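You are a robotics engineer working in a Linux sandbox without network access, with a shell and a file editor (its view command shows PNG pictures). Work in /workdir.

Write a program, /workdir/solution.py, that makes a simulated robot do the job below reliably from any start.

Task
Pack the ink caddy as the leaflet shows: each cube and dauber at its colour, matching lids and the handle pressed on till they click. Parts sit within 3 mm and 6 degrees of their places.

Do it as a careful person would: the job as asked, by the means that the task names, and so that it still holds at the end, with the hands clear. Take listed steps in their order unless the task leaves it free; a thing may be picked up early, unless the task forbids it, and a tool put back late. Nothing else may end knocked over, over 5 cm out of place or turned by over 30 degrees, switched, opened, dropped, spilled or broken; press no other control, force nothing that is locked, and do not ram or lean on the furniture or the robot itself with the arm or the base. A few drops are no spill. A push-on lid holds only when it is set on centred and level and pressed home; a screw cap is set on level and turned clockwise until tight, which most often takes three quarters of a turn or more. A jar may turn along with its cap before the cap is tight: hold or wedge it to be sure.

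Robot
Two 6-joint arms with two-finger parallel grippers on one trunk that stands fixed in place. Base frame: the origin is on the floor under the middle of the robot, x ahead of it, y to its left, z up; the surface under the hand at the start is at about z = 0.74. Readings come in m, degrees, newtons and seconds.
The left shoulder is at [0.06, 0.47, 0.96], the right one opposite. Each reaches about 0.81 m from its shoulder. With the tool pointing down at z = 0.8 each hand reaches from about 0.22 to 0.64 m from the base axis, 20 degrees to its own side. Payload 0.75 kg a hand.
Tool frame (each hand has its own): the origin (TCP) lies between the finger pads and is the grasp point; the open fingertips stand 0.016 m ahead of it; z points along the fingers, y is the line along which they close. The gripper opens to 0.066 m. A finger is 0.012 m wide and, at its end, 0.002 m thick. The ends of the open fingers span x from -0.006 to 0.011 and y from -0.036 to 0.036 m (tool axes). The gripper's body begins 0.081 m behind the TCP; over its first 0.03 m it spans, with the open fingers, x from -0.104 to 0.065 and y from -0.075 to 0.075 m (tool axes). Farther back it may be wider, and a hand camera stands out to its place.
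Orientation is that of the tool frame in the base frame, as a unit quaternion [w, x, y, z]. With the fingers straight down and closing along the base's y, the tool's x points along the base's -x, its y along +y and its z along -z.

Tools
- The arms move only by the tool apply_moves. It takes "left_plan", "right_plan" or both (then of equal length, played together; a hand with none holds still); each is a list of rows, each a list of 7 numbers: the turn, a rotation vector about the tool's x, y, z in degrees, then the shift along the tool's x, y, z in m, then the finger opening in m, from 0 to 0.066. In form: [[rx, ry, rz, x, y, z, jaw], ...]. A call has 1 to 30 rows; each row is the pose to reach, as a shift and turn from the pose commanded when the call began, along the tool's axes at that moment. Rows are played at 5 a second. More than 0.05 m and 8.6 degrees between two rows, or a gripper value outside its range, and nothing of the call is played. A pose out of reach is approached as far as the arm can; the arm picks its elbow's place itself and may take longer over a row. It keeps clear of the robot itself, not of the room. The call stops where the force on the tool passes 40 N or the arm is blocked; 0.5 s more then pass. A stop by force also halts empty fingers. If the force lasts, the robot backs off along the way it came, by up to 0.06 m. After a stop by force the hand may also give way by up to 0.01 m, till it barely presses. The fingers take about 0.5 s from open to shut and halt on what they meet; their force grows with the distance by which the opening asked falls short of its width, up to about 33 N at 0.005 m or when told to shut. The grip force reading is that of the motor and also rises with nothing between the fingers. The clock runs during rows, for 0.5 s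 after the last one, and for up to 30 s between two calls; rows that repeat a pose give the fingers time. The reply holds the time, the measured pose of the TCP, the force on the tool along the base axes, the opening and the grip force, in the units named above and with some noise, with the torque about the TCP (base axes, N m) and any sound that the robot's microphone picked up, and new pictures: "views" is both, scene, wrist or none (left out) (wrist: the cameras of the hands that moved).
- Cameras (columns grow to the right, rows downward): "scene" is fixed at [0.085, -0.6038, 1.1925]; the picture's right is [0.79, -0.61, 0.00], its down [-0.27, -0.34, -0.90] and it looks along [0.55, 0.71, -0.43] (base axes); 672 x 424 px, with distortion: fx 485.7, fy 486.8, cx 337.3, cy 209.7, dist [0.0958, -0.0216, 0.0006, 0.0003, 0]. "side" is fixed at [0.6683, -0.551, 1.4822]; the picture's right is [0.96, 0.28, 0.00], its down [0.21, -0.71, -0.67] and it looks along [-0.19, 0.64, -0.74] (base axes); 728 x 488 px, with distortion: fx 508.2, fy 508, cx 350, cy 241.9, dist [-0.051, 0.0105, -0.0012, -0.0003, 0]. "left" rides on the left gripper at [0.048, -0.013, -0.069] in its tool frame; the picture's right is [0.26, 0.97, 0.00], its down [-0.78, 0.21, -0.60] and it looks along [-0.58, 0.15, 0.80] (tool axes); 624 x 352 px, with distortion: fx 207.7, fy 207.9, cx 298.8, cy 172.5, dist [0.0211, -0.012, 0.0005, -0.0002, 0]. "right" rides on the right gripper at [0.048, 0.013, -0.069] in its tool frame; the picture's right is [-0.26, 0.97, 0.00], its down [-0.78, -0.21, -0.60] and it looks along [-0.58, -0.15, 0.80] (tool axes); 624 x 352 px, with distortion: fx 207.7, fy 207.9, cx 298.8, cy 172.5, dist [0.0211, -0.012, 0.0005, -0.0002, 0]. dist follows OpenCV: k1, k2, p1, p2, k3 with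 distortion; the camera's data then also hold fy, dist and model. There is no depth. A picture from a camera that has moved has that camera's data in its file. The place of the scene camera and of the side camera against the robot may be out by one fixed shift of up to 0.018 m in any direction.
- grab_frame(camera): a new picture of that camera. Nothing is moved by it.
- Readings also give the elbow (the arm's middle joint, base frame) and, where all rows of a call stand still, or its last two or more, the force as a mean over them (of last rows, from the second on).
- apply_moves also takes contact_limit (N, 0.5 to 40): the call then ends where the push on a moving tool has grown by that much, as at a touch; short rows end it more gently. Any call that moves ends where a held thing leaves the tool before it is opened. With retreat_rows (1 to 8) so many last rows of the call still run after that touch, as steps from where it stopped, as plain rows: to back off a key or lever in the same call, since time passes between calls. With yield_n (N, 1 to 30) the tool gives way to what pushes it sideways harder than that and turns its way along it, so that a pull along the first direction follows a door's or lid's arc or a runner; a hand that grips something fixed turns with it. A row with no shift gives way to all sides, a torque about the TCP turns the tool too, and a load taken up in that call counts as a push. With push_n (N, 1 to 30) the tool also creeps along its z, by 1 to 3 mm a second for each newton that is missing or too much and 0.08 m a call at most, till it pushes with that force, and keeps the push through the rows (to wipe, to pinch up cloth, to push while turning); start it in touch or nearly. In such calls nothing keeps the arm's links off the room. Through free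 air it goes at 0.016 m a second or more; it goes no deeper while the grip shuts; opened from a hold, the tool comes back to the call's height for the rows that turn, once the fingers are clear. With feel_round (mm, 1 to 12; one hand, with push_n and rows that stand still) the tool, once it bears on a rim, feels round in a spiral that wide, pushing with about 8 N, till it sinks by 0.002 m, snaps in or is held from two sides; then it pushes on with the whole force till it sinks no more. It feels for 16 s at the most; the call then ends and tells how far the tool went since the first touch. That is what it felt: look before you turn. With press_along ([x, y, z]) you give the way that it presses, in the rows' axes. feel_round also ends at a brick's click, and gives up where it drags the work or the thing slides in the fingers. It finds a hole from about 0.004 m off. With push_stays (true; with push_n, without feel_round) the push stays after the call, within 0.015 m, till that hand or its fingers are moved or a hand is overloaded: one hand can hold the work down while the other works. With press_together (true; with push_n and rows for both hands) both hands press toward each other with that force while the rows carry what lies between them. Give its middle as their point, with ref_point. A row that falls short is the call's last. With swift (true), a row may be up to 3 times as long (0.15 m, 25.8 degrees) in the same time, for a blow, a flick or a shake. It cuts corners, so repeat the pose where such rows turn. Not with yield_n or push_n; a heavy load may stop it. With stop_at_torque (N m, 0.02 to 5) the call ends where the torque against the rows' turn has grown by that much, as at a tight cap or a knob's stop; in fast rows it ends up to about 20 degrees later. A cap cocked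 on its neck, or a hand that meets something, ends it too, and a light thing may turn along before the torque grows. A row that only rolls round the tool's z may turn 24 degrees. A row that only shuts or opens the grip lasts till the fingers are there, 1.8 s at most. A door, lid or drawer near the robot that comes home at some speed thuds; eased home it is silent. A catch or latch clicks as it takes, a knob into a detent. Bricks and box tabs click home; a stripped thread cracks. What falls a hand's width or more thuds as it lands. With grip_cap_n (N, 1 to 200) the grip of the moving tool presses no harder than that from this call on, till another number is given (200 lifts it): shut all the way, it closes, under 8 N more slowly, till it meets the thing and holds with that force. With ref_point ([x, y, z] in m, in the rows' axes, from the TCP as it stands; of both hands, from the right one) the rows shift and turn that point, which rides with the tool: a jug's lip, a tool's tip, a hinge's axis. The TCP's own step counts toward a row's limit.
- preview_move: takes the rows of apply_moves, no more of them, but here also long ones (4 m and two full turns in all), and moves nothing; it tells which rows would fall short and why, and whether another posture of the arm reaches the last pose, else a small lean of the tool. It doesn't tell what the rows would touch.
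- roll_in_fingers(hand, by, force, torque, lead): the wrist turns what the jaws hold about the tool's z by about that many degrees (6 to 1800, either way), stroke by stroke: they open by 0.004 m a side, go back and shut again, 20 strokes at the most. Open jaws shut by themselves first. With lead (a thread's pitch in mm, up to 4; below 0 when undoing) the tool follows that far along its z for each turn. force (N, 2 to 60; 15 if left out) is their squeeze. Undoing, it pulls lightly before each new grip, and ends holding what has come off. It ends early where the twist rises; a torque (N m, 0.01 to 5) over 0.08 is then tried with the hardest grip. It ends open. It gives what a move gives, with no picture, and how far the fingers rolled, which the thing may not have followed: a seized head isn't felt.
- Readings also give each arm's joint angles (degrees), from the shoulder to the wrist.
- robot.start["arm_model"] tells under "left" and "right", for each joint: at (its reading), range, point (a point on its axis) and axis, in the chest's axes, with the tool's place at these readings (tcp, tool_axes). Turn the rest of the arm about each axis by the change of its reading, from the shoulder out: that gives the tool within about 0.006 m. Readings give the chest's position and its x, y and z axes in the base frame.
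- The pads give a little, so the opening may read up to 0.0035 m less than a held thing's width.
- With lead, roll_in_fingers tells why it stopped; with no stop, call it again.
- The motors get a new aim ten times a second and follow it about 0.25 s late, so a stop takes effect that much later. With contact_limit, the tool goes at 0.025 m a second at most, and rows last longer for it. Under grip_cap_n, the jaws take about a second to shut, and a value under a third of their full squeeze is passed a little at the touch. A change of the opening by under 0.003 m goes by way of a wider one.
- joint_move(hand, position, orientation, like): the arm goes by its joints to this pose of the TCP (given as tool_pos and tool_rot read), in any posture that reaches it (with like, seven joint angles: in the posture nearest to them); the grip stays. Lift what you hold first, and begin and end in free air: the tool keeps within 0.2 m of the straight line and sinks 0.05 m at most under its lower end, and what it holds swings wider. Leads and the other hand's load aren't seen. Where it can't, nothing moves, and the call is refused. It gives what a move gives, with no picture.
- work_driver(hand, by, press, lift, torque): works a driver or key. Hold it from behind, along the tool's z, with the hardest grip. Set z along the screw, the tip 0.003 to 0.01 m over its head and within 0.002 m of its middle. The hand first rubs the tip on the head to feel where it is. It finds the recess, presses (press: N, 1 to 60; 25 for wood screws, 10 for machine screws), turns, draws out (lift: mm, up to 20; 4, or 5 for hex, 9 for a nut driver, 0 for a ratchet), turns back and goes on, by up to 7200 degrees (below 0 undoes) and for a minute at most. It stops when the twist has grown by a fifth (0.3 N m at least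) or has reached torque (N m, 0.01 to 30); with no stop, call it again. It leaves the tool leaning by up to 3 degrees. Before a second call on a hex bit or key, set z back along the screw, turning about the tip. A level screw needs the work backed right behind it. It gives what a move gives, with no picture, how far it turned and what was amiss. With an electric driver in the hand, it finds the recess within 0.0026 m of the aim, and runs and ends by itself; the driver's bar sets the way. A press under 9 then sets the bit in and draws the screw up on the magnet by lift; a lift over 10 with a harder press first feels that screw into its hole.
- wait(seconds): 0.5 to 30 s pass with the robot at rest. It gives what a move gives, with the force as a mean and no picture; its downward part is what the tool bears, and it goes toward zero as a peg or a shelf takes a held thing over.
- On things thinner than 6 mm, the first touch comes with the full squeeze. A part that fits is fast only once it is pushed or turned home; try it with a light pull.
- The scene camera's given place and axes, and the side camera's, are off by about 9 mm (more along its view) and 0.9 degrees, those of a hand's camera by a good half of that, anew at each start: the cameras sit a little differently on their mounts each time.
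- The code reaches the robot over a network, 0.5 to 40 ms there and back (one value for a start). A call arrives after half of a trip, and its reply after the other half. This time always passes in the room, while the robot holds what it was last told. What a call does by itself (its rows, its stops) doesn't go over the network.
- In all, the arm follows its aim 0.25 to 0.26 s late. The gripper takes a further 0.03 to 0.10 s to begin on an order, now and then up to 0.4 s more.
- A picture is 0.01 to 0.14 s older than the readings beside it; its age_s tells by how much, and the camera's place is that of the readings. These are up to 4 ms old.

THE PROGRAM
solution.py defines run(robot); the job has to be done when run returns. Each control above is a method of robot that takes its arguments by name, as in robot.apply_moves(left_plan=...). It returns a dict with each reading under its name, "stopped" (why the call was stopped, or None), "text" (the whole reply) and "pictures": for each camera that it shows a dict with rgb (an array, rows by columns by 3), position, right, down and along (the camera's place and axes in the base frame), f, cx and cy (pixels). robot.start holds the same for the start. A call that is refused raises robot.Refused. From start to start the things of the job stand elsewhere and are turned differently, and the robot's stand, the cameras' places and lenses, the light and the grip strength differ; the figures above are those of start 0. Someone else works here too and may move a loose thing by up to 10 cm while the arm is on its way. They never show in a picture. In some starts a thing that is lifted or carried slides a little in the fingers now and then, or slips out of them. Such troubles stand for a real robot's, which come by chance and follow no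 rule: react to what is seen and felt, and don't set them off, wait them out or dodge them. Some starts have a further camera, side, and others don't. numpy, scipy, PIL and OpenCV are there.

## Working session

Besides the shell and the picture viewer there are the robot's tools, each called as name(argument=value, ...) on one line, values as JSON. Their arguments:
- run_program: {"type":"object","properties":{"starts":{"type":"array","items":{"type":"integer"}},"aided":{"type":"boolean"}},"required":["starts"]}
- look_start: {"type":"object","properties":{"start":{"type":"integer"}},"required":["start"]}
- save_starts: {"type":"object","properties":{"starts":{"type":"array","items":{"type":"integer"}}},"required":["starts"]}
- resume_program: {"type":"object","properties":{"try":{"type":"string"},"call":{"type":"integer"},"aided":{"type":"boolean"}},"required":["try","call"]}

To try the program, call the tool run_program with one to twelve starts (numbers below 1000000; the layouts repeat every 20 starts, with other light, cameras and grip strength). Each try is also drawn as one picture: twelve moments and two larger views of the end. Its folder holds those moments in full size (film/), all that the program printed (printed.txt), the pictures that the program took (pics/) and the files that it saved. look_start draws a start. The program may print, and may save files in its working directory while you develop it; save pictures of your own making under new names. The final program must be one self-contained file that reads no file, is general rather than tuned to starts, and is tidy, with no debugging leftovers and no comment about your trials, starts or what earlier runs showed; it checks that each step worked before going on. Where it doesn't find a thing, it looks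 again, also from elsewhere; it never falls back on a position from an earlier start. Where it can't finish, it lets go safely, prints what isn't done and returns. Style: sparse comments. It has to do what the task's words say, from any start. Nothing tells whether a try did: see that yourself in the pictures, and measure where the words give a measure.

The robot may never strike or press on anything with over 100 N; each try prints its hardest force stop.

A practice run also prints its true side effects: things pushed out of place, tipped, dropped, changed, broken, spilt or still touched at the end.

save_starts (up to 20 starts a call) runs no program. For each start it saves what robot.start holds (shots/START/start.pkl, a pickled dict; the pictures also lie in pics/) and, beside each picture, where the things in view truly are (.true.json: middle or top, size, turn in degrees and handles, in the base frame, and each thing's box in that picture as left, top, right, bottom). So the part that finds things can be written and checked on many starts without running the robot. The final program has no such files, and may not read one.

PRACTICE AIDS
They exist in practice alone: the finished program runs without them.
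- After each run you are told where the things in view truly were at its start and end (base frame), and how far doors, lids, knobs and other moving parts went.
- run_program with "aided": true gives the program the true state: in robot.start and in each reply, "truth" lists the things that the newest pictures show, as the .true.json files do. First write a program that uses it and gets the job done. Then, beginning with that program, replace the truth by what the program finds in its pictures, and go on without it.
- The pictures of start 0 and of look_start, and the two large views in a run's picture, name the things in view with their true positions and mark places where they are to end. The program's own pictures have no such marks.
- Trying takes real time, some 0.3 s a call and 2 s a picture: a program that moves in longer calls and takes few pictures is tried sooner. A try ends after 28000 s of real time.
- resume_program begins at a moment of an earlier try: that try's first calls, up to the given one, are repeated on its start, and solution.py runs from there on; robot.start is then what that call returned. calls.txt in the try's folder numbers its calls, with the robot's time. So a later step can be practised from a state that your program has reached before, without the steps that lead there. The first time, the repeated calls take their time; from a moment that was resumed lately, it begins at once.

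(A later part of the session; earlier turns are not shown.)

run_program(starts=[20,22,24,25,26,28,29,30,32,34,37,39], aided=true)

```text
start 20: the program ran to its end; ended at 1094 s after 533 calls; force stops 0; side effects: none; picture: runs/026_start20/film.png
truly, at the start (base frame, m): weighted ink caddy middle [0.518, 0.055, 0.756], turned -90.0 degrees; red ink cube middle [0.41, 0.31, 0.755], turned 129.0 degrees; red dauber middle [0.763, 0.341, 0.764], turned -71.0 degrees; orange ink cube middle [0.523, 0.383, 0.759], turned -88.0 degrees; orange dauber middle [0.59, 0.272, 0.773], turned -88.0 degrees; yellow ink cube middle [0.454, 0.207, 0.759], turned -1.0 degrees; yellow dauber middle [0.588, 0.352, 0.773], turned -88.0 degrees; green ink cube middle [0.493, 0.267, 0.759], turned -20.0 degrees; green dauber middle [0.643, 0.207, 0.753], turned 134.0 degrees; blue ink cube middle [0.524, 0.33, 0.759], turned -88.0 degrees; blue dauber middle [0.604, 0.505, 0.764], turned 123.0 degrees; purple ink cube middle [0.407, 0.457, 0.756], turned 43.0 degrees; purple dauber middle [0.639, 0.35, 0.748], turned -84.0 degrees; red lid middle [0.515, -0.271, 0.754], turned 75.0 degrees; orange lid middle [0.428, -0.295, 0.752], turned -80.0 degrees; yellow lid middle [0.578, -0.082, 0.752], turned -153.0 degrees
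truly, at the end (base frame, m): weighted ink caddy middle [0.323, 0.027, 0.756], turned -86.0 degrees; red ink cube middle [0.371, 0.087, 0.764], turned -176.0 degrees; red dauber middle [0.334, 0.085, 0.784], turned 7.0 degrees; orange ink cube middle [0.375, 0.032, 0.764], turned 4.0 degrees; orange dauber middle [0.338, 0.029, 0.784], turned -132.0 degrees; yellow ink cube middle [0.379, -0.024, 0.764], turned 3.0 degrees; yellow dauber middle [0.342, -0.028, 0.784], turned -131.0 degrees; green ink cube middle [0.269, 0.08, 0.764], turned 4.0 degrees; green dauber middle [0.304, 0.083, 0.784], turned -77.0 degrees; blue ink cube middle [0.273, 0.025, 0.764], turned -86.0 degrees; blue dauber middle [0.309, 0.027, 0.784], turned 127.0 degrees; purple ink cube middle [0.276, -0.032, 0.764], turned 94.0 degrees; purple dauber middle [0.312, -0.03, 0.784], turned 110.0 degrees; red lid middle [0.371, 0.087, 0.774], turned 94.0 degrees; orange lid middle [0.375, 0.032, 0.774], turned 94.0 degrees; yellow lid middle [0.379, -0.024, 0.774], turned -177.0 degrees
The caddy is packed.

start 22: the program ran to its end; ended at 1383 s after 665 calls; force stops 0; side effects: none; picture: runs/026_start22/film.png
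truly, at the start (base frame, m): weighted ink caddy middle [0.519, 0.04, 0.756], turned -86.0 degrees; red ink cube middle [0.442, 0.333, 0.759], turned 67.0 degrees; red dauber middle [0.657, 0.409, 0.764], turned 117.0 degrees; orange ink cube middle [0.499, 0.436, 0.759], turned 75.0 degrees; orange dauber middle [0.584, 0.176, 0.748], turned 180.0 degrees; yellow ink cube middle [0.426, 0.256, 0.756], turned -179.0 degrees; yellow dauber middle [0.572, 0.358, 0.773], turned 10.0 degrees; green ink cube middle [0.534, 0.258, 0.759], turned -90.0 degrees; green dauber middle [0.62, 0.207, 0.773], turned 100.0 degrees; blue ink cube middle [0.526, 0.359, 0.759], turned -74.0 degrees; blue dauber middle [0.598, 0.43, 0.773], turned -90.0 degrees; purple ink cube middle [0.416, 0.439, 0.754], turned -81.0 degrees; purple dauber middle [0.598, 0.31, 0.773], turned -90.0 degrees; red lid middle [0.546, -0.305, 0.754], turned -88.0 degrees; orange lid middle [0.45, -0.355, 0.753], turned 147.0 degrees; yellow lid middle [0.559, -0.127, 0.754], turned 40.0 degrees
truly, at the end (base frame, m): weighted ink caddy middle [0.328, 0.008, 0.756], turned -85.0 degrees; red ink cube middle [0.374, 0.068, 0.764], turned 95.0 degrees; red dauber middle [0.337, 0.065, 0.784], turned 64.0 degrees; orange ink cube middle [0.379, 0.012, 0.764], turned 96.0 degrees; orange dauber middle [0.343, 0.009, 0.784], turned 93.0 degrees; yellow ink cube middle [0.384, -0.044, 0.764], turned 5.0 degrees; yellow dauber middle [0.348, -0.046, 0.784], turned -29.0 degrees; green ink cube middle [0.272, 0.059, 0.764], turned -84.0 degrees; green dauber middle [0.307, 0.063, 0.784], turned 119.0 degrees; blue ink cube middle [0.278, 0.004, 0.764], turned -84.0 degrees; blue dauber middle [0.312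, 0.007, 0.784], turned -159.0 degrees; purple ink cube middle [0.283, -0.053, 0.764], turned -84.0 degrees; purple dauber middle [0.318, -0.049, 0.784], turned -87.0 degrees; red lid middle [0.374, 0.068, 0.774], turned -85.0 degrees; orange lid middle [0.379, 0.012, 0.774], turned -84.0 degrees; yellow lid middle [0.384, -0.044, 0.774], turned 5.0 degrees
orange dauber, the fingers don't get round it
orange dauber, the fingers don't get round it
orange dauber, the fingers don't get round it
green dauber, it is not to be seen
purple dauber, things are not as they were last seen
the left arm was stopped: stopped in row 14 (left hand): the arm was blocked (hand on the other arm); the commanded pose is now the measured one
The caddy is packed.

start 24: the program ran to its end; ended at 1032 s after 521 calls; force stops 0; side effects: none; picture: runs/026_start24/film.png
truly, at the start (base frame, m): weighted ink caddy middle [0.539, 0.049, 0.756], turned 164.0 degrees; red ink cube middle [0.463, 0.306, 0.759], turned -101.0 degrees; red dauber middle [0.598, 0.39, 0.773], turned -90.0 degrees; orange ink cube middle [0.515, 0.457, 0.759], turned -65.0 degrees; orange dauber middle [0.598, 0.27, 0.773], turned -90.0 degrees; yellow ink cube middle [0.406, 0.201, 0.75], turned 38.0 degrees; yellow dauber middle [0.651, 0.379, 0.764], turned -168.0 degrees; green ink cube middle [0.521, 0.276, 0.759], turned -155.0 degrees; green dauber middle [0.646, 0.228, 0.764], turned -46.0 degrees; blue ink cube middle [0.534, 0.33, 0.759], turned -90.0 degrees; blue dauber middle [0.571, 0.486, 0.748], turned -1.0 degrees; purple ink cube middle [0.416, 0.411, 0.755], turned 39.0 degrees; purple dauber middle [0.651, 0.282, 0.764], turned 164.0 degrees; red lid middle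 [0.548, -0.349, 0.754], turned -94.0 degrees; orange lid middle [0.406, -0.323, 0.745], turned -96.0 degrees; yellow lid middle [0.572, -0.202, 0.754], turned -154.0 degrees
truly, at the end (base frame, m): weighted ink caddy middle [0.339, 0.01, 0.756], turned 172.0 degrees; red ink cube middle [0.388, -0.047, 0.764], turned 172.0 degrees; red dauber middle [0.392, -0.012, 0.784], turned -143.0 degrees; orange ink cube middle [0.332, -0.041, 0.764], turned 173.0 degrees; orange dauber middle [0.337, -0.004, 0.784], turned -158.0 degrees; yellow ink cube middle [0.276, -0.033, 0.764], turned -7.0 degrees; yellow dauber middle [0.281, 0.003, 0.784], turned 124.0 degrees; green ink cube middle [0.401, 0.053, 0.764], turned 172.0 degrees; green dauber middle [0.396, 0.018, 0.784], turned -129.0 degrees; blue ink cube middle [0.346, 0.061, 0.764], turned 172.0 degrees; blue dauber middle [0.34, 0.026, 0.784], turned -93.0 degrees; purple ink cube middle [0.29, 0.067, 0.764], turned -98.0 degrees; purple dauber middle [0.286, 0.033, 0.784], turned 82.0 degrees; red lid middle [0.388, -0.047, 0.774], turned -7.0 degrees; orange lid middle [0.332, -0.041, 0.774], turned -7.0 degrees; yellow lid middle [0.276, -0.033, 0.774], turned -98.0 degrees
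red cube, the caddy is not where it was
The caddy is packed.

start 25: the program ran to its end; ended at 989 s after 488 calls; force stops 0; side effects: none; picture: runs/026_start25/film.png
truly, at the start (base frame, m): weighted ink caddy middle [0.507, 0.002, 0.756], turned -89.0 degrees; red ink cube middle [0.473, 0.256, 0.759], turned -20.0 degrees; red dauber middle [0.598, 0.34, 0.773], turned -90.0 degrees; orange ink cube middle [0.544, 0.341, 0.759], turned -47.0 degrees; orange dauber middle [0.621, 0.136, 0.764], turned -150.0 degrees; yellow ink cube middle [0.362, 0.175, 0.75], turned 138.0 degrees; yellow dauber middle [0.598, 0.3, 0.773], turned -90.0 degrees; green ink cube middle [0.509, 0.154, 0.759], turned 70.0 degrees; green dauber middle [0.575, 0.153, 0.773], turned 57.0 degrees; blue ink cube middle [0.534, 0.28, 0.759], turned -90.0 degrees; blue dauber middle [0.564, 0.406, 0.773], turned -28.0 degrees; purple ink cube middle [0.419, 0.357, 0.755], turned -167.0 degrees; purple dauber middle [0.65, 0.227, 0.748], turned -91.0 degrees; red lid middle [0.536, -0.338, 0.754], turned -96.0 degrees; orange lid middle [0.385, -0.327, 0.745], turned 26.0 degrees; yellow lid middle [0.55, -0.148, 0.754], turned 88.0 degrees
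truly, at the end (base frame, m): weighted ink caddy middle [0.336, 0.01, 0.756], turned -88.0 degrees; red ink cube middle [0.385, 0.068, 0.764], turned 2.0 degrees; red dauber middle [0.349, 0.067, 0.784], turned -88.0 degrees; orange ink cube middle [0.387, 0.012, 0.764], turned 2.0 degrees; orange dauber middle [0.351, 0.011, 0.784], turned -178.0 degrees; yellow ink cube middle [0.389, -0.044, 0.764], turned -178.0 degrees; yellow dauber middle [0.353, -0.045, 0.784], turned -133.0 degrees; green ink cube middle [0.284, 0.064, 0.764], turned 92.0 degrees; green dauber middle [0.319, 0.066, 0.784], turned 89.0 degrees; blue ink cube middle [0.286, 0.01, 0.764], turned -88.0 degrees; blue dauber middle [0.321, 0.011, 0.784], turned -7.0 degrees; purple ink cube middle [0.288, -0.047, 0.764], turned -178.0 degrees; purple dauber middle [0.323, -0.047, 0.784], turned 140.0 degrees; red lid middle [0.385, 0.068, 0.774], turned -88.0 degrees; orange lid middle [0.387, 0.012, 0.774], turned 2.0 degrees; yellow lid middle [0.389, -0.044, 0.774], turned 92.0 degrees
red dauber, things are not as they were last seen
The caddy is packed.

start 26: the program ran to its end; ended at 1135 s after 545 calls; force stops 0; side effects: none; picture: runs/026_start26/film.png
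truly, at the start (base frame, m): weighted ink caddy middle [0.51, -0.006, 0.756], turned 16.0 degrees; red ink cube middle [0.47, 0.28, 0.759], turned -90.0 degrees; red dauber middle [0.654, 0.356, 0.764], turned -16.0 degrees; orange ink cube middle [0.561, 0.385, 0.759], turned -106.0 degrees; orange dauber middle [0.598, 0.22, 0.773], turned -90.0 degrees; yellow ink cube middle [0.436, 0.228, 0.759], turned 141.0 degrees; yellow dauber middle [0.598, 0.3, 0.773], turned -90.0 degrees; green ink cube middle [0.534, 0.208, 0.759], turned -90.0 degrees; green dauber middle [0.65, 0.163, 0.764], turned -1.0 degrees; blue ink cube middle [0.534, 0.28, 0.759], turned -90.0 degrees; blue dauber middle [0.659, 0.495, 0.764], turned -32.0 degrees; purple ink cube middle [0.451, 0.419, 0.756], turned -48.0 degrees; purple dauber middle [0.656, 0.306, 0.764], turned 123.0 degrees; red lid middle [0.552, -0.388, 0.754], turned -140.0 degrees; orange lid middle [0.47, -0.366, 0.754], turned 87.0 degrees; yellow lid middle [0.551, -0.206, 0.754], turned -92.0 degrees
truly, at the end (base frame, m): weighted ink caddy middle [0.327, 0.003, 0.756], turned 15.0 degrees; red ink cube middle [0.26, 0.038, 0.764], turned -165.0 degrees; red dauber middle [0.269, 0.002, 0.784], turned -72.0 degrees; orange ink cube middle [0.314, 0.052, 0.764], turned -165.0 degrees; orange dauber middle [0.323, 0.016, 0.784], turned -136.0 degrees; yellow ink cube middle [0.368, 0.067, 0.764], turned 105.0 degrees; yellow dauber middle [0.377, 0.032, 0.784], turned -150.0 degrees; green ink cube middle [0.286, -0.061, 0.764], turned -165.0 degrees; green dauber middle [0.277, -0.027, 0.784], turned -46.0 degrees; blue ink cube middle [0.34, -0.047, 0.764], turned -165.0 degrees; blue dauber middle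 [0.33, -0.012, 0.784], turned -105.0 degrees; purple ink cube middle [0.394, -0.031, 0.764], turned -165.0 degrees; purple dauber middle [0.384, 0.003, 0.784], turned 63.0 degrees; red lid middle [0.26, 0.038, 0.774], turned -75.0 degrees; orange lid middle [0.314, 0.052, 0.774], turned -165.0 degrees; yellow lid middle [0.368, 0.067, 0.774], turned 15.0 degrees
blue lid, things are not as they were last seen
blue lid, things are not as they were last seen
purple lid, it is not as it seemed
The caddy is packed.

start 28: the program ran to its end; ended at 1156 s after 569 calls; force stops 0; side effects: none; picture: runs/026_start28/film.png
truly, at the start (base frame, m): weighted ink caddy middle [0.486, 0.037, 0.756], turned 5.0 degrees; red ink cube middle [0.417, 0.304, 0.756], turned 76.0 degrees; red dauber middle [0.717, 0.387, 0.764], turned 136.0 degrees; orange ink cube middle [0.523, 0.391, 0.759], turned -89.0 degrees; orange dauber middle [0.59, 0.261, 0.773], turned -89.0 degrees; yellow ink cube middle [0.415, 0.227, 0.755], turned -4.0 degrees; yellow dauber middle [0.654, 0.353, 0.764], turned -54.0 degrees; green ink cube middle [0.484, 0.177, 0.756], turned -144.0 degrees; green dauber middle [0.644, 0.21, 0.748], turned -89.0 degrees; blue ink cube middle [0.536, 0.294, 0.759], turned 62.0 degrees; blue dauber middle [0.703, 0.315, 0.764], turned -3.0 degrees; purple ink cube middle [0.439, 0.362, 0.759], turned 113.0 degrees; purple dauber middle [0.59, 0.301, 0.773], turned -89.0 degrees; red lid middle [0.586, -0.311, 0.754], turned 8.0 degrees; orange lid middle [0.508, -0.327, 0.754], turned 47.0 degrees; yellow lid middle [0.518, -0.13, 0.754], turned 3.0 degrees
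truly, at the end (base frame, m): weighted ink caddy middle [0.324, 0.008, 0.756], turned 5.0 degrees; red ink cube middle [0.264, 0.054, 0.764], turned 4.0 degrees; red dauber middle [0.266, 0.018, 0.784], turned 51.0 degrees; orange ink cube middle [0.319, 0.058, 0.764], turned -175.0 degrees; orange dauber middle [0.322, 0.023, 0.784], turned -113.0 degrees; yellow ink cube middle [0.375, 0.063, 0.764], turned -85.0 degrees; yellow dauber middle [0.378, 0.028, 0.784], turned -124.0 degrees; green ink cube middle [0.272, -0.048, 0.764], turned -176.0 degrees; green dauber middle [0.269, -0.011, 0.784], turned -22.0 degrees; blue ink cube middle [0.328, -0.042, 0.764], turned 5.0 degrees; blue dauber middle [0.324, -0.007, 0.784], turned -73.0 degrees; purple ink cube middle [0.383, -0.039, 0.764], turned 5.0 degrees; purple dauber middle [0.38, -0.002, 0.784], turned -158.0 degrees; red lid middle [0.264, 0.054, 0.774], turned 94.0 degrees; orange lid middle [0.319, 0.058, 0.774], turned 94.0 degrees; yellow lid middle [0.375, 0.063, 0.774], turned 95.0 degrees
orange cube, it is not as it seemed
The caddy is packed.

start 29: the program ran to its end; ended at 1134 s after 568 calls; force stops 0; side effects: none; picture: runs/026_start29/film.png
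truly, at the start (base frame, m): weighted ink caddy middle [0.513, 0.035, 0.756], turned -88.0 degrees; red ink cube middle [0.349, 0.342, 0.75], turned 2.0 degrees; red dauber middle [0.598, 0.39, 0.773], turned -90.0 degrees; orange ink cube middle [0.55, 0.443, 0.759], turned 2.0 degrees; orange dauber middle [0.595, 0.185, 0.764], turned 75.0 degrees; yellow ink cube middle [0.408, 0.229, 0.75], turned -19.0 degrees; yellow dauber middle [0.598, 0.35, 0.773], turned -90.0 degrees; green ink cube middle [0.534, 0.258, 0.759], turned -90.0 degrees; green dauber middle [0.598, 0.23, 0.773], turned -90.0 degrees; blue ink cube middle [0.534, 0.342, 0.759], turned -21.0 degrees; blue dauber middle [0.659, 0.327, 0.764], turned -82.0 degrees; purple ink cube middle [0.488, 0.428, 0.759], turned 40.0 degrees; purple dauber middle [0.62, 0.291, 0.773], turned 80.0 degrees; red lid middle [0.554, -0.355, 0.753], turned 148.0 degrees; orange lid middle [0.282, -0.194, 0.745], turned -157.0 degrees; yellow lid middle [0.554, -0.132, 0.754], turned 109.0 degrees
truly, at the end (base frame, m): weighted ink caddy middle [0.329, 0.04, 0.756], turned -85.0 degrees; red ink cube middle [0.375, 0.101, 0.764], turned 5.0 degrees; red dauber middle [0.339, 0.097, 0.784], turned -148.0 degrees; orange ink cube middle [0.379, 0.043, 0.764], turned 5.0 degrees; orange dauber middle [0.343, 0.041, 0.784], turned 23.0 degrees; yellow ink cube middle [0.385, -0.011, 0.764], turned 5.0 degrees; yellow dauber middle [0.348, -0.014, 0.784], turned -131.0 degrees; green ink cube middle [0.274, 0.092, 0.764], turned -85.0 degrees; green dauber middle [0.309, 0.095, 0.784], turned -70.0 degrees; blue ink cube middle [0.279, 0.035, 0.764], turned 5.0 degrees; blue dauber middle [0.313, 0.039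, 0.784], turned -62.0 degrees; purple ink cube middle [0.283, -0.021, 0.764], turned 5.0 degrees; purple dauber middle [0.318, -0.016, 0.784], turned 86.0 degrees; red lid middle [0.375, 0.101, 0.774], turned -176.0 degrees; orange lid middle [0.379, 0.043, 0.774], turned 94.0 degrees; yellow lid middle [0.385, -0.011, 0.774], turned 94.0 degrees
the left arm was stopped: stopped in row 15 (left hand): the arm was blocked (hand on the other arm); the commanded pose is now the measured one
The caddy is packed.

start 30: the program ran to its end; ended at 1104 s after 562 calls; force stops 3, the hardest at 40 N; side effects: none; picture: runs/026_start30/film.png
truly, at the start (base frame, m): weighted ink caddy middle [0.485, 0.001, 0.756], turned 114.0 degrees; red ink cube middle [0.436, 0.289, 0.759], turned -15.0 degrees; red dauber middle [0.563, 0.399, 0.773], turned -155.0 degrees; orange ink cube middle [0.509, 0.376, 0.759], turned -141.0 degrees; orange dauber middle [0.654, 0.186, 0.764], turned 7.0 degrees; yellow ink cube middle [0.401, 0.2, 0.75], turned -17.0 degrees; yellow dauber middle [0.598, 0.3, 0.773], turned -90.0 degrees; green ink cube middle [0.516, 0.167, 0.759], turned 2.0 degrees; green dauber middle [0.598, 0.18, 0.773], turned -90.0 degrees; blue ink cube middle [0.545, 0.259, 0.759], turned -27.0 degrees; blue dauber middle [0.651, 0.397, 0.764], turned 130.0 degrees; purple ink cube middle [0.428, 0.417, 0.756], turned -158.0 degrees; purple dauber middle [0.651, 0.252, 0.748], turned 91.0 degrees; red lid middle [0.498, -0.462, 0.745], turned 69.0 degrees; orange lid middle [0.42, -0.374, 0.751], turned -45.0 degrees; yellow lid middle [0.534, -0.198, 0.754], turned -90.0 degrees
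truly, at the end (base frame, m): weighted ink caddy middle [0.325, -0.008, 0.756], turned 110.0 degrees; red ink cube middle [0.295, -0.079, 0.764], turned 20.0 degrees; red dauber middle [0.329, -0.066, 0.784], turned 151.0 degrees; orange ink cube middle [0.277, -0.024, 0.764], turned -160.0 degrees; orange dauber middle [0.311, -0.013, 0.784], turned -62.0 degrees; yellow ink cube middle [0.258, 0.028, 0.764], turned 20.0 degrees; yellow dauber middle [0.292, 0.04, 0.784], turned -162.0 degrees; green ink cube middle [0.391, -0.044, 0.764], turned -70.0 degrees; green dauber middle [0.358, -0.056, 0.784], turned -70.0 degrees; blue ink cube middle [0.373, 0.009, 0.764], turned 19.0 degrees; blue dauber middle [0.338, -0.002, 0.784], turned 149.0 degrees; purple ink cube middle [0.354, 0.061, 0.764], turned -70.0 degrees; purple dauber middle [0.32, 0.049, 0.784], turned 75.0 degrees; red lid middle [0.295, -0.079, 0.774], turned 109.0 degrees; orange lid middle [0.277, -0.024, 0.774], turned -71.0 degrees; yellow lid middle [0.258, 0.028, 0.774], turned -70.0 degrees
the right arm was stopped: stopped in row 11 (right hand): the force on the tool passed its limit at 40 N (the readings are from after the stop) (hand on the other arm); the commanded pose is now the measured one
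the right arm was stopped: stopped in row 7 (left hand): the force on the tool passed its limit at 40 N (the readings are from after the stop) (hand on the other arm); the commanded pose is now the measured one
the right arm was stopped: stopped in row 2 (right hand): the force on the tool passed its limit at 40 N (the readings are from after the stop) (hand on the other arm); the commanded pose is now the measured one
The caddy is packed.

start 32: the program ran to its end; ended at 996 s after 515 calls; force stops 0; side effects: none; picture: runs/026_start32/film.png
truly, at the start (base frame, m): weighted ink caddy middle [0.507, 0.059, 0.756], turned -106.0 degrees; red ink cube middle [0.416, 0.411, 0.754], turned 11.0 degrees; red dauber middle [0.63, 0.534, 0.764], turned -67.0 degrees; orange ink cube middle [0.534, 0.402, 0.759], turned -90.0 degrees; orange dauber middle [0.635, 0.285, 0.764], turned 164.0 degrees; yellow ink cube middle [0.326, 0.207, 0.75], turned 28.0 degrees; yellow dauber middle [0.598, 0.35, 0.773], turned -90.0 degrees; green ink cube middle [0.534, 0.258, 0.759], turned -90.0 degrees; green dauber middle [0.598, 0.23, 0.773], turned -90.0 degrees; blue ink cube middle [0.551, 0.321, 0.759], turned 90.0 degrees; blue dauber middle [0.697, 0.375, 0.764], turned 55.0 degrees; purple ink cube middle [0.396, 0.512, 0.75], turned -87.0 degrees; purple dauber middle [0.644, 0.38, 0.764], turned -34.0 degrees; red lid middle [0.498, -0.359, 0.751], turned -180.0 degrees; orange lid middle [0.304, -0.331, 0.745], turned 128.0 degrees; yellow lid middle [0.515, -0.154, 0.754], turned -88.0 degrees
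truly, at the end (base frame, m): weighted ink caddy middle [0.331, 0.044, 0.756], turned -103.0 degrees; red ink cube middle [0.393, 0.087, 0.764], turned -13.0 degrees; red dauber middle [0.358, 0.096, 0.784], turned -110.0 degrees; orange ink cube middle [0.379, 0.032, 0.764], turned -103.0 degrees; orange dauber middle [0.345, 0.041, 0.784], turned 135.0 degrees; yellow ink cube middle [0.367, -0.023, 0.764], turned 77.0 degrees; yellow dauber middle [0.332, -0.014, 0.784], turned -120.0 degrees; green ink cube middle [0.295, 0.111, 0.764], turned -103.0 degrees; green dauber middle [0.329, 0.102, 0.784], turned -75.0 degrees; blue ink cube middle [0.281, 0.055, 0.764], turned 76.0 degrees; blue dauber middle [0.316, 0.047, 0.784], turned 57.0 degrees; purple ink cube middle [0.268, 0.001, 0.764], turned -104.0 degrees; purple dauber middle [0.304, -0.007, 0.784], turned -48.0 degrees; red lid middle [0.393, 0.087, 0.774], turned -13.0 degrees; orange lid middle [0.379, 0.032, 0.774], turned 167.0 degrees; yellow lid middle [0.367, -0.023, 0.774], turned -103.0 degrees
blue lid, things are not as they were last seen
yellow dauber, the fingers don't get round it
The caddy is packed.

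start 34: the program ran to its end; ended at 968 s after 485 calls; force stops 1, the hardest at 40 N; side effects: none; picture: runs/026_start34/film.png
truly, at the start (base frame, m): weighted ink caddy middle [0.505, 0.051, 0.756], turned -81.0 degrees; red ink cube middle [0.4, 0.278, 0.75], turned -37.0 degrees; red dauber middle [0.654, 0.448, 0.764], turned 153.0 degrees; orange ink cube middle [0.531, 0.444, 0.759], turned 178.0 degrees; orange dauber middle [0.617, 0.189, 0.764], turned -123.0 degrees; yellow ink cube middle [0.466, 0.244, 0.759], turned 125.0 degrees; yellow dauber middle [0.598, 0.35, 0.773], turned -90.0 degrees; green ink cube middle [0.534, 0.258, 0.759], turned -90.0 degrees; green dauber middle [0.55, 0.202, 0.773], turned 147.0 degrees; blue ink cube middle [0.534, 0.33, 0.759], turned -90.0 degrees; blue dauber middle [0.593, 0.485, 0.748], turned 1.0 degrees; purple ink cube middle [0.422, 0.419, 0.756], turned -44.0 degrees; purple dauber middle [0.657, 0.311, 0.764], turned -138.0 degrees; red lid middle [0.482, -0.328, 0.754], turned -9.0 degrees; orange lid middle [0.442, -0.275, 0.754], turned 97.0 degrees; yellow lid middle [0.508, -0.101, 0.754], turned -173.0 degrees
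truly, at the end (base frame, m): weighted ink caddy middle [0.328, 0.027, 0.756], turned -80.0 degrees; red ink cube middle [0.368, 0.09, 0.764], turned 10.0 degrees; red dauber middle [0.333, 0.085, 0.784], turned 103.0 degrees; orange ink cube middle [0.379, 0.035, 0.764], turned -171.0 degrees; orange dauber middle [0.342, 0.029, 0.784], turned -143.0 degrees; yellow ink cube middle [0.388, -0.02, 0.764], turned -170.0 degrees; yellow dauber middle [0.352, -0.026, 0.784], turned -126.0 degrees; green ink cube middle [0.269, 0.073, 0.764], turned -80.0 degrees; green dauber middle [0.303, 0.08, 0.784], turned 171.0 degrees; blue ink cube middle [0.277, 0.018, 0.764], turned -81.0 degrees; blue dauber middle [0.313, 0.023, 0.784], turned -157.0 degrees; purple ink cube middle [0.288, -0.037, 0.764], turned 10.0 degrees; purple dauber middle [0.322, -0.031, 0.784], turned -125.0 degrees; red lid middle [0.368, 0.09, 0.774], turned -80.0 degrees; orange lid middle [0.379, 0.035, 0.774], turned 99.0 degrees; yellow lid middle [0.388, -0.02, 0.774], turned -171.0 degrees
the left arm was stopped: stopped in row 13 (left hand): the force on the tool passed its limit at 40 N (the readings are from after the stop); the commanded pose is now the measured one
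The caddy is packed.

start 37: the program ran to its end; ended at 1117 s after 568 calls; force stops 0; side effects: none; picture: runs/026_start37/film.png
truly, at the start (base frame, m): weighted ink caddy middle [0.518, 0.055, 0.756], turned -90.0 degrees; red ink cube middle [0.412, 0.296, 0.75], turned 168.0 degrees; red dauber middle [0.65, 0.393, 0.764], turned -87.0 degrees; orange ink cube middle [0.547, 0.407, 0.759], turned -16.0 degrees; orange dauber middle [0.598, 0.27, 0.773], turned -90.0 degrees; yellow ink cube middle [0.47, 0.258, 0.759], turned -90.0 degrees; yellow dauber middle [0.598, 0.35, 0.773], turned -90.0 degrees; green ink cube middle [0.541, 0.212, 0.759], turned -58.0 degrees; green dauber middle [0.608, 0.175, 0.748], turned -169.0 degrees; blue ink cube middle [0.534, 0.33, 0.759], turned -90.0 degrees; blue dauber middle [0.61, 0.484, 0.764], turned 116.0 degrees; purple ink cube middle [0.466, 0.45, 0.759], turned -38.0 degrees; purple dauber middle [0.656, 0.327, 0.764], turned 170.0 degrees; red lid middle [0.553, -0.277, 0.754], turned 102.0 degrees; orange lid middle [0.466, -0.33, 0.754], turned 67.0 degrees; yellow lid middle [0.504, -0.078, 0.751], turned -75.0 degrees
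truly, at the end (base frame, m): weighted ink caddy middle [0.314, -0.006, 0.756], turned -87.0 degrees; red ink cube middle [0.361, 0.052, 0.764], turned -177.0 degrees; red dauber middle [0.326, 0.052, 0.784], turned -128.0 degrees; orange ink cube middle [0.365, -0.003, 0.764], turned 3.0 degrees; orange dauber middle [0.328, -0.004, 0.784], turned -131.0 degrees; yellow ink cube middle [0.368, -0.059, 0.764], turned -87.0 degrees; yellow dauber middle [0.331, -0.06, 0.784], turned -132.0 degrees; green ink cube middle [0.26, 0.048, 0.764], turned 3.0 degrees; green dauber middle [0.295, 0.05, 0.784], turned 73.0 degrees; blue ink cube middle [0.262, -0.009, 0.764], turned -87.0 degrees; blue dauber middle [0.298, -0.006, 0.784], turned 120.0 degrees; purple ink cube middle [0.265, -0.065, 0.764], turned 3.0 degrees; purple dauber middle [0.302, -0.061, 0.784], turned 174.0 degrees; red lid middle [0.361, 0.052, 0.774], turned 93.0 degrees; orange lid middle [0.365, -0.003, 0.774], turned 93.0 degrees; yellow lid middle [0.368, -0.059, 0.774], turned -87.0 degrees
yellow lid, the fingers don't get round it
The caddy is packed.

start 39: the program ran to its end; ended at 1866 s after 850 calls; force stops 0; side effects: none; picture: runs/026_start39/film.png
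truly, at the start (base frame, m): weighted ink caddy middle [0.502, 0.064, 0.756], turned -95.0 degrees; red ink cube middle [0.459, 0.333, 0.759], turned -155.0 degrees; red dauber middle [0.573, 0.385, 0.773], turned 56.0 degrees; orange ink cube middle [0.524, 0.382, 0.759], turned 70.0 degrees; orange dauber middle [0.581, 0.177, 0.756], turned 35.0 degrees; yellow ink cube middle [0.358, 0.234, 0.75], turned 157.0 degrees; yellow dauber middle [0.598, 0.35, 0.773], turned -90.0 degrees; green ink cube middle [0.534, 0.258, 0.759], turned -90.0 degrees; green dauber middle [0.654, 0.238, 0.748], turned -86.0 degrees; blue ink cube middle [0.534, 0.33, 0.759], turned -90.0 degrees; blue dauber middle [0.767, 0.334, 0.764], turned 75.0 degrees; purple ink cube middle [0.463, 0.457, 0.759], turned -1.0 degrees; purple dauber middle [0.598, 0.31, 0.773], turned -90.0 degrees; red lid middle [0.521, -0.34, 0.754], turned -18.0 degrees; orange lid middle [0.468, -0.33, 0.754], turned 7.0 degrees; yellow lid middle [0.525, -0.172, 0.754], turned 171.0 degrees
truly, at the end (base frame, m): weighted ink caddy middle [0.327, 0.04, 0.756], turned -90.0 degrees; red ink cube middle [0.378, 0.096, 0.764], turned -90.0 degrees; red dauber middle [0.573, 0.385, 0.773], turned 56.0 degrees; orange ink cube middle [0.378, 0.039, 0.764], turned 0.0 degrees; orange dauber middle [0.341, 0.04, 0.784], turned 14.0 degrees; yellow ink cube middle [0.377, -0.017, 0.764], turned 180.0 degrees; yellow dauber middle [0.598, 0.35, 0.773], turned -90.0 degrees; green ink cube middle [0.276, 0.096, 0.764], turned -90.0 degrees; green dauber middle [0.654, 0.238, 0.748], turned -86.0 degrees; blue ink cube middle [0.276, 0.04, 0.764], turned -90.0 degrees; blue dauber middle [0.767, 0.334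, 0.764], turned 75.0 degrees; purple ink cube middle [0.276, -0.015, 0.764], turned 0.0 degrees; purple dauber middle [0.598, 0.31, 0.773], turned -90.0 degrees; red lid middle [0.378, 0.096, 0.774], turned 0.0 degrees; orange lid middle [0.378, 0.039, 0.774], turned -1.0 degrees; yellow lid middle [0.377, -0.017, 0.774], turned 180.0 degrees
red cube, it is not as it seemed
yellow cube, things are not as they were last seen
purple cube, things are not as they were last seen
red lid, things are not as they were last seen
red lid, things are not as they were last seen
red lid, things are not as they were last seen
green lid, the fingers don't get round it
blue lid, things are not as they were last seen
red dauber, no arm can look there
red dauber, no arm can look there
red dauber, no arm can look there
red dauber, no arm can look there
yellow dauber, no arm can look there
yellow dauber, no arm can look there
039, in outer
    result = inner(*a, **k)
  File "solution.py", line 1899, in advance
    return self.transfer(part, move)
           ~~~~~~~~~~~~~^^^^^^^^^^^^
  File "solution.py", line 2039, in outer
    result = inner(*a, **k)
  File "solution.py", line 1834, in transfer
    self.pick(arm, part, move)
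    ~~~~~~~~~^^^^^^^^^^^^^^^^^
  File "solution.py", line 1730, in pick
    arm.grip(0)
    ~~~~~~~~^^^
  File "solution.py", line 2039, in outer
    result = inner(*a, **k)
  File "solution.py", line 1104, in grip
    self.send([self.command] * 2)
    ~~~~~~~~~^^^^^^^^^^^^^^^^^^^^
  File "solution.py", line 1042, in send
    self.read(self.robot.apply_moves(**{f"{self.hand}_plan": rows}, views="none"))
              ~~~~~~~~~~~~~~~~~~~~~~^^^^^^^^^^^^^^^^^^^^^^^^^^^^^^^^^^^^^^^^^^^^^
  File "solution.py", line 1999, in call
    raise RuntimeError("dev cut-off")
RuntimeError: dev cut-off
```

```bash
cd /workdir; for s in 22 29 30 34; do echo "== $s"; grep -B7 -A3 "STOP stopped" runs/026_start$s/log.txt | cut -c1-170 | head -24; done
```

```text
== 22
 644 1328.4   212     held 0.64 [ 0.7  0.  -1.3][-0.1  0.1 -0. ]
 645 1330.7   212     settled [ 0.4 -0.2 -0.1]
 646 1332.5   212     work [-1.5  0.9  7.8][0.1 0.2 0.1] [1.4, -0.2, 6.5]
 647 1334.8   212    HEARD snap STOP None
 647 1334.8   212     work [-1.1  0.2 -1.8][ 0.1  0.1 -0.1] [5.2, 6.7, 10.0]
 650 1339.7   212     packed handle 
 650 1339.7   212 inspect
 651 1343.2   212    HEARD None STOP stopped in row 14 (left hand): the arm was blocked (hand on the other arm); the commanded pose is now the measured one
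 652 1343.9   212   SETBACK the left arm was stopped: stopped in row 14 (left hand): the arm was blocked (hand on the other arm); the commanded pose is now the measured o
 654 1347.0   212 inspect
 657 1356.2   213     not seated red lid None
== 29
 544 1079.6   150     held 0.65 [ 1.8 -0.1 -1. ][0.2 0.3 0.5]
 548 1084.8   150     settled [ 0.9  0.7 -0.6]
 549 1086.3   151     work [-2.3  1.4  6.1][0.4 0.5 0. ] [-1.4, -5.0, 2.5]
 550 1088.7   151    HEARD snap STOP None
 550 1088.7   151     work [-0.3  0.1 -2. ][0.2 0.1 0. ] [5.2, 6.0, 15.0]
 553 1092.7   151     packed handle 
 553 1092.7   151 inspect
 554 1096.3   151    HEARD None STOP stopped in row 15 (left hand): the arm was blocked (hand on the other arm); the commanded pose is now the measured one
 555 1096.3   151 REFUSED joint_move it found no way there; nothing moved
 555 1096.3   151   SETBACK the left arm was stopped: stopped in row 15 (left hand): the arm was blocked (hand on the other arm); the commanded pose is now the measured o
 557 1099.6   151 inspect
== 30
 529 1051.2   154     held 0.67 [-0.9  0.1 -1.3][-0.   0.   0.1]
 533 1056.2   154     settled [1.6 0.7 1.8]
 534 1058.0   154     work [-0.9  1.2  7.1][0.3 0.3 0.1] [1.1, 1.5, 3.4]
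 535 1060.5   154    HEARD snap STOP None
 535 1060.5   154     work [-0.4  1.1 -1.6][0.5 0.1 0.1] [3.9, 6.0, 14.7]
 538 1064.5   154     packed handle 
 538 1064.5   154 inspect
 541 1071.6   155    HEARD None STOP stopped in row 11 (right hand): the force on the tool passed its limit at 40 N (the readings are from after the stop) (hand on the ot
 542 1071.6   155 REFUSED joint_move it found no way there; nothing moved
 542 1071.6   155   SETBACK the right arm was stopped: stopped in row 11 (right hand): the force on the tool passed its limit at 40 N (the readings are from after the sto
 544 1074.7   155 inspect
 547 1076.6   155     not seated red lid None
 547 1076.6   155     seatfit yellow dauber 0.00 [0. 0. 0.][ 0.  0. -0.]
 547 1076.6   155     not seated yellow dauber None
 547 1076.6   155     not seated green dauber None
 547 1076.6   155     not seated blue dauber None
 547 1076.6   155     not seated purple dauber None
 549 1079.9   156    HEARD None STOP stopped in row 7 (left hand): the force on the tool passed its limit at 40 N (the readings are from after the stop) (hand on the othe
 550 1080.7   156   SETBACK the right arm was stopped: stopped in row 7 (left hand): the force on the tool passed its limit at 40 N (the readings are from after the stop)
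 552 1083.7   156 inspect
 555 1087.4   156     seatfit red lid 0.00 [0. 0. 0.][-0. -0.  0.]
 555 1087.4   156     not seated red lid None
 555 1087.4   156     not seated green dauber None
 555 1087.4   156     not seated blue dauber None
== 34
 461  910.0   136     held 0.66 [-1.7 -0.2 -1.5][ 0.4 -0.1 -0.4]
 465  915.6   136     settled [-0.1  0.8 -0.7]
 466  917.1   136     work [-2.   0.3  6.9][-0.   0.5  0.1] [1.6, 4.0, 3.7]
 467  919.5   136    HEARD snap STOP None
 467  919.5   136     work [-0.7 -0.   0.9][ 0.  -0.1  0.1] [4.1, 5.6, 12.7]
 470  924.4   136     packed handle 
 470  924.4   136 inspect
 471  927.8   136    HEARD None STOP stopped in row 13 (left hand): the force on the tool passed its limit at 40 N (the readings are from after the stop); the commanded p
 472  928.5   136   SETBACK the left arm was stopped: stopped in row 13 (left hand): the force on the tool passed its limit at 40 N (the readings are from after the stop)
 474  931.6   136 inspect
 477  941.0   136     not seated red lid None
```

```bash
cd /workdir && grep -v "work \|settled\|gripped\|held\|seatfit" runs/026_start39/log.txt | cut -c1-175 | awk 'NR>6' | head -150
```

```text
  15   36.5     8   caddy [500.   72.9 740. ][ 0.  0. 91.] {'name': 'weighted ink caddy', 'centre': [0.502, 0.064, 0.756], 'size': [0.2, 0.164, 0.032], 'yaw': -95.0, 'tilt': 0
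  40   81.7    12   solve 5 rms [0.4 0.5 0.1 0.2 0.2 0.7] max [0.9 1.  0.1 0.3 0.5 1.2]
  58  167.9    77    red cube LOST
  58  167.9    77    orange cube LOST
  58  167.9    77    yellow cube [353.7 242.3 750.1] 0
  58  167.9    77    green cube LOST
  58  167.9    77    blue cube LOST
  58  167.9    77    purple cube [457.7 462.9 757.4] 0
  58  167.9    77    red lid [ 531.5 -350.8  744.4] 0
  58  167.9    77    orange lid LOST
  58  167.9    77    yellow lid LOST
  58  167.9    77    green lid LOST
  58  167.9    77    blue lid LOST
  58  167.9    77    purple lid LOST
  58  167.9    77    red dauber LOST
  58  167.9    77    orange dauber LOST
  58  167.9    77    yellow dauber LOST
  58  167.9    77    green dauber LOST
  58  167.9    77    blue dauber LOST
  58  167.9    77    purple dauber LOST
  58  167.9    77    handle [ 611.4 -211.1  794.5] 0
  58  167.9    77 advance red cube 1 caddy [501.9  70.2]
  71  194.5    78     fit sight_caddy 0.89 254 [ 0.4 -3.1  0. ][-0.1 -0.3 -2.1]
  73  198.2    78     fit sight_caddy 0.93 235 [-2.6  2.6 -0.1][-0.2 -0.3 -0.1]
  76  209.9    79     fit sight_caddy 0.80 228 [ -6.4  -1.4 -14.1][1.2 0.2 0.8]
  78  213.5    79     fit sight_caddy 0.20 51 [-0.4 -3.2 -4. ][-1.1 -0.8 -0.3]
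  78  213.5    82   solve 9 rms [ 0.3  0.2  0.1 15.1  0.3  0.3] max [ 0.7  0.6  0.2 44.9  0.6  0.5]
  78  213.5    82   caddy [319.   29.4 740. ][ 0.   0.  89.6] {'name': 'weighted ink caddy', 'centre': [0.333, 0.033, 0.756], 'size': [0.2, 0.164, 0.032], 'yaw': -91.0, 'tilt'
  78  213.5    82 advance red cube 2 caddy [319.   29.4]
  83  230.8    85   found red cube [451.7 326.1 760.4] err [-7.3 -6.9  1.4] tilt 0/0
  83  230.8    85   move red cube left pitch 7.5 open 46 from [451.7 326.1 760.4] tilt 0 lean 8 PACK lean 7
  85  234.4    86     update  [ 1.4 -1.4 -1.7][ 0.   0.  -0.4] err [-5.5 -7.6 -0.2] tilt 0/0 []
  87  237.7    87     close 0.00 [0. 0. 0.][0. 0. 0.] err [-25.5  32.4  -0.2] tilt 0/0
  87  237.7    87   SETBACK red cube, it is not as it seemed
  89  240.8    87 advance red cube 3 caddy [319.   29.4]
  93  248.2    89   found red cube [471.3 284.5 758.2] err [-7.7 -8.5 -0.8] tilt 0/0
  93  248.2    89   move red cube left pitch 7.5 open 46 from [471.3 284.5 758.2] tilt 0 lean 7 PACK lean 7
  95  251.4    90     update  [ 0.3 -0.8  0.1][ 0.  -0.   0.2] err [-8.4 -9.  -0.7] tilt 0/0 []
  97  254.7    91     close 0.90 [ 0.4 -0.2 -0.4][-0.1 -0.1 -0.4] err [-8.4 -9.5 -1.1] tilt 0/0
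 103  265.9    91     fit follow_caddy 0.86 82 [-3.3 -1.8  0.2][ 0.2  0.2 -0. ]
 110  277.0    92     packed red cube err [-13.1  -6.2   0. ] tilt 0/0
 110  277.0    92 advance orange cube 1 caddy [319.3  27.4]
 114  286.5    94   found orange cube [517.3 373.3 760.8] err [-6.7 -8.7  1.8] tilt 0/0
 114  286.5    94   move orange cube left pitch 7.5 open 46 from [517.3 373.3 760.8] tilt 0 lean 8 PACK lean 7
 116  291.6    97     update  [ 1.4 -1.9 -1.7][-0.  -0.1  0.5] err [-4.5 -8.   0.1] tilt 0/0 []
 118  295.4    97     close 0.92 [-0.3 -0.2 -1.1][ 0. -0.  0.] err [-4.4 -8.3 -1. ] tilt 0/0
 131  319.1    98     packed orange cube err [-14.2  -5.6   0. ] tilt 0/0
 131  319.1    98 advance yellow cube 1 caddy [315.8  29.5]
 131  319.1    98   move yellow cube left pitch 7.5 open 46 from [353.7 242.3 750.1] tilt 0 lean 7 PACK lean 7
 133  322.9    99     update  [  0.6 -15.4  -0.3][ 0.   0.1 -4.2] err [-8.4 -6.5 -0.3] tilt 0/0 ['yellow cube moved 15']
 133  322.9    99   SETBACK yellow cube, things are not as they were last seen
 135  326.2    99 advance yellow cube 2 caddy [315.8  29.5]
 135  326.2    99   move yellow cube left pitch 7.5 open 46 from [349.6 227.5 749.7] tilt 0 lean 7 PACK lean 7
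 137  328.1    99     update  [-0.9 -0.1  0.1][ 0.   0.  -0.1] err [-9.3 -6.3 -0.2] tilt 0/0 []
 139  329.9    99     close 0.87 [-0.1 -0.2 -0.4][-0. -0.  0.] err [-9.4 -6.5 -0.6] tilt 0/0
 153  353.2   101     packed yellow cube err [-15.7  -5.9   0. ] tilt 0/0
 153  353.2   101 advance green cube 1 caddy [311.4  32.3]
 153  353.2   101   move green cube left pitch 7.5 open 46 from [526.1 250.2 758.1] tilt 0 lean 7 PACK lean 7
 155  358.0   102     update  [-0.4 -1.8  0. ][ 0.   0.1 -0.6] err [-8.3 -9.6 -0.9] tilt 0/0 []
 157  360.3   102     close 0.89 [ 0.3 -0.5 -0.2][ 0.  -0.  -0.2] err [ -8.  -10.1  -1. ] tilt 0/0
 163  372.0   102     fit follow_caddy 0.53 64 [ 3.7 -1.5  1.4][-0.1 -0.4 -0.8]
 163  372.0   102     fit follow_caddy 0.52 63 [-1.2 -1.5  1.4][-0.1 -0.4 -0.7]
 163  372.0   102     fit follow_caddy 0.39 50 [0.3 1.6 0.3][-0.1  0.1  0. ]
 163  372.0   102     fit follow_caddy 0.38 48 [3.8 0.1 0.2][-0.2  0.2  0. ]
 163  372.0   102     fit follow_caddy 0.20 26 [0.2 2.3 2.3][-0.2 -0.3  0.1]
 163  372.0   102     fit follow_caddy 0.19 24 [ 0.4 -0.6  2.4][-0.  -0.3 -0.6]
 163  372.0   102     fit follow_caddy 0.43 50 [ 2.6 -1.   0.5][ 0.1 -0.2  0. ]
 163  372.0   102     fit follow_caddy 0.89 105 [3.7 0.2 0.5][-0.2  0.  -0.1]
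 170  383.2   103     packed green cube err [-11.9  -4.4   0. ] tilt 0/0
 170  383.2   103 advance blue cube 1 caddy [316.   36.5]
 170  383.2   103   move blue cube left pitch 7.5 open 46 from [524.6 321.1 758. ] tilt 0 lean 7 PACK lean 7
 172  388.4   105     update  [ 3.2 -0.9 -0.2][0.  0.1 0. ] err [-6.1 -9.7 -1.2] tilt 0/0 []
 174  391.1   105     close 0.91 [-0.3 -0.3 -0.1][-0.1 -0.   0.1] err [ -6.4 -10.   -1.3] tilt 0/0
 187  414.4   106     packed blue cube err [-12.7  -4.5   0. ] tilt 0/0
 187  414.4   106 advance purple cube 1 caddy [313.3  37. ]
 187  414.4   106   move purple cube left pitch 7.5 open 46 from [457.7 462.9 757.4] tilt 0 lean 7 PACK lean 7
 189  421.2   106     update  [  1.8 -13.9   0.2][-0.   0.1 -3.9] err [-2.5 -7.8 -1.4] tilt 0/0 ['purple cube moved 14']
 189  421.2   106   SETBACK purple cube, things are not as they were last seen
 191  424.5   106 advance purple cube 2 caddy [313.3  37. ]
 191  424.5   107   move purple cube left pitch 7.5 open 46 from [460.5 449.2 757.6] tilt 0 lean 7 PACK lean 7
 193  426.3   107     update  [-0.7 -0.2 -0.2][-0.   0.1 -0.2] err [-3.2 -8.1 -1.6] tilt 0/0 []
 195  428.1   108     close 0.79 [ 0.4 -0.2 -0.1][-0.  -0.1  0.5] err [-2.8 -8.3 -1.7] tilt 0/0
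 218  463.1   112     packed purple cube err [-14.6  -4.5   0. ] tilt 0/0
 218  463.1   112 inspect
 220  466.4   112   doubts ['orange lid', 'yellow lid', 'green lid', 'blue lid', 'purple lid', 'red dauber', 'orange dauber', 'yellow dauber', 'green dauber', 'blue dauber', '
 220  466.4   112 advance red lid 1 caddy [313.4  37. ]
 220  466.4   114   move red lid right pitch 22.5 open 46 from [ 531.5 -350.8  744.4] tilt 0 lean 23 to [500.  20. 740.] tilt 0 lean 23
 223  479.4   116     update  [15.1 22.9  7.9][-0.5 -1.1 -7.5] err [-9.1  8.3 -1.8] tilt 1/0 ['red lid moved 29']
 223  479.4   116   SETBACK red lid, things are not as they were last seen
 225  484.6   116 advance red lid 2 caddy [313.4  37. ]
 225  484.6   118   move red lid right pitch 22.5 open 46 from [ 511.9 -331.7  752.2] tilt 1 lean 23 to [500.  20. 740.] tilt 0 lean 23
 227  492.8   120     update  [ -0.1 -12.3  -0.4][-0.1  0.1  1.8] err [-13.1  -3.3  -2.5] tilt 1/0 ['red lid moved 12', 'orange lid moved 12']
 227  492.8   120   SETBACK red lid, things are not as they were last seen
 229  497.1   120 advance red lid 3 caddy [313.4  37. ]
 229  497.1   122   move red lid right pitch 22.5 open 46 from [ 507.9 -343.3  751.5] tilt 1 lean 24 to [500.  20. 740.] tilt 0 lean 23
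 231  504.6   122     update  [10.8 -1.2  1.1][-0.  -0.   0.3] err [-8.9  6.6 -1.2] tilt 1/0 ['red lid moved 11', 'orange lid moved 10']
 233  506.9   123     close 0.89 [-0.2  0.   0.4][-0.   0.  -0.5] err [-9.   6.5 -0.8] tilt 1/0
 245  527.2   123 advance red lid 4 caddy [313.4  37. ]
 245  527.2   123   move red lid left pitch 15.0 open 46 from [500.   20.  745.3] tilt 0 lean 15 PACK lean 15
 248  539.9   123     update  [  4.5 -13.2   0.4][-0.  -0.  -0.4] err [-14.7  -9.7   0.7] tilt 0/0 ['red lid moved 14']
 248  539.9   123   SETBACK red lid, things are not as they were last seen
 250  543.2   123 advance orange lid 1 caddy [313.4  37. ]
 250  543.2   124   move orange lid right pitch 15.0 open 46 from [ 458.9 -324.5  753.7] tilt 2 lean 14 PACK lean 15
 253  552.6   125     update  [-4.8 -7.3 -0.6][-0.  -0.  -0.6] err [-12.8  -2.5  -0.9] tilt 2/0 ['orange lid moved 9']
 255  555.1   125     close 0.45 [-0.1  0.5 -0.1][-0.1  0.   0. ] err [-13.  -2.  -1.] tilt 2/0
 261  568.0   126     fit follow_caddy 0.39 33 [-2.2  1.8 -1.1][ 0.4 -0.6  0.1]
 261  568.0   126     fit follow_caddy 0.15 13 [-1.4 -0.5  0.7][ 0.4  0.1 -0.1]
 261  568.0   126     fit follow_caddy 0.17 13 [-0.7  0.5  1.1][ 0.3 -0.2  0.7]
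 261  568.0   126     fit follow_caddy 0.35 27 [-1.2 -0.7 -0.4][-0.5  1.8  0. ]
 265  574.0   126    HEARD snap STOP None
 268  578.0   126     packed orange lid err [-16.2  -4.5  -0.3] tilt 0/0
 268  578.0   126 advance yellow lid 1 caddy [310.8  34.2]
 280  603.1   133   found yellow lid [ 511.9 -173.2  755.1] err [-13.1  -1.2   1.1] tilt 0/0
 280  603.1   133   move yellow lid right pitch 7.5 open 46 from [ 511.9 -173.2  755.1] tilt 0 lean 8 PACK lean 7
 282  607.0   134     update  [-1.9 -1.4 -0.6][-0.  -0.  -2.8] err [-15.1  -2.5   0.6] tilt 0/0 []
 284  609.7   135     close 0.64 [-0.4  0.5 -0.9][-0.  -0.   0.1] err [-15.4  -1.9  -0.3] tilt 0/0
 295  627.2   135    HEARD snap STOP None
 299  632.6   135     packed yellow lid err [-15.8  -5.6  -0.3] tilt 0/0
 299  632.6   135 advance green lid 1 caddy [309.8  33. ]
 307  648.6   139   found green lid [398.5 -95.9 746.1] 
 307  648.6   139   move green lid right pitch 15.0 open 46 from [398.5 -95.9 746.1] tilt 0 lean 15 PACK lean 15
 309  652.5   139     update  [ 4.6  0.3 -0.6][-0.   0.  -0.8]  []
 311  654.3   139     close 0.87 [ 0.5 -0.1 -0.4][-0.  -0.   0.1] 
 314  658.3   139   SETBACK green lid, the fingers don't get round it
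 316  661.4   139 advance green lid 2 caddy [309.8  33. ]
 316  661.4   140   move green lid right pitch 7.5 open 46 from [400.5 -91.2 745.2] tilt 0 lean 7 PACK lean 7
 318  667.3   141     update  [-2.6 -7.3  0.3][-0. -0.  0.]  ['green lid moved 8']
 320  670.2   142     close 0.62 [ 0.1  0.5 -0.2][-0.  -0.1 -0.1] 
 332  690.0   144    HEARD snap STOP None
 335  694.0   144     packed green lid 
 335  694.0   144 advance blue lid 1 caddy [310.9  34.1]
 356  744.6   152   found blue lid [ 420.9 -231.8  753.2] 
 356  744.6   152   move blue lid right pitch 7.5 open 46 from [ 420.9 -231.8  753.2] tilt 4 lean 8 PACK lean 7
 360  758.4   153     update  [ 4.8 11.   1.7][3.5 0.1 0.7]  ['blue lid moved 12']
 360  758.4   153   SETBACK blue lid, things are not as they were last seen
 362  762.1   153 advance blue lid 2 caddy [310.9  34.1]
 362  762.1   153   move blue lid right pitch 7.5 open 46 from [ 428.3 -222.7  754.2] tilt 0 lean 8 PACK lean 7
 364  764.1   154     update  [-0.5  0.2 -0.3][-0. -0.  0.]  []
 366  767.1   155     close 0.41 [ 0.3  0.6 -0.6][-0.   0.   0.3] 
 379  789.2   156    HEARD snap STOP None
 382  793.2   157     packed blue lid 
 382  793.2   157 advance purple lid 1 caddy [310.7  32.2]
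 382  793.2   157   move purple lid right pitch 7.5 open 46 from [ 516.2 -223.5  753.9] tilt 0 lean 7 PACK lean 7
 384  798.4   157     update  [3.7 1.4 0.2][-0.  -0.   0.1]  []
 386  800.0   158     close 0.57 [-0.1  0.7 -0.5][-0.  -0.   0.5] 
 398  820.8   159    HEARD snap STOP None
 401  824.8   159     packed purple lid 
 401  824.8   159 advance red lid 5 caddy [310.9  33.4]
 401  824.8   159   move red lid left pitch 22.5 open 46 from [497.3   6.3 745.7] tilt 0 lean 23 PACK lean 23
 404  837.6   160     update  [-0.6 -0.8  0.2][-0.  -0.  -0.1] err [-15.6 -10.1   0.9] tilt 0/0 []
```

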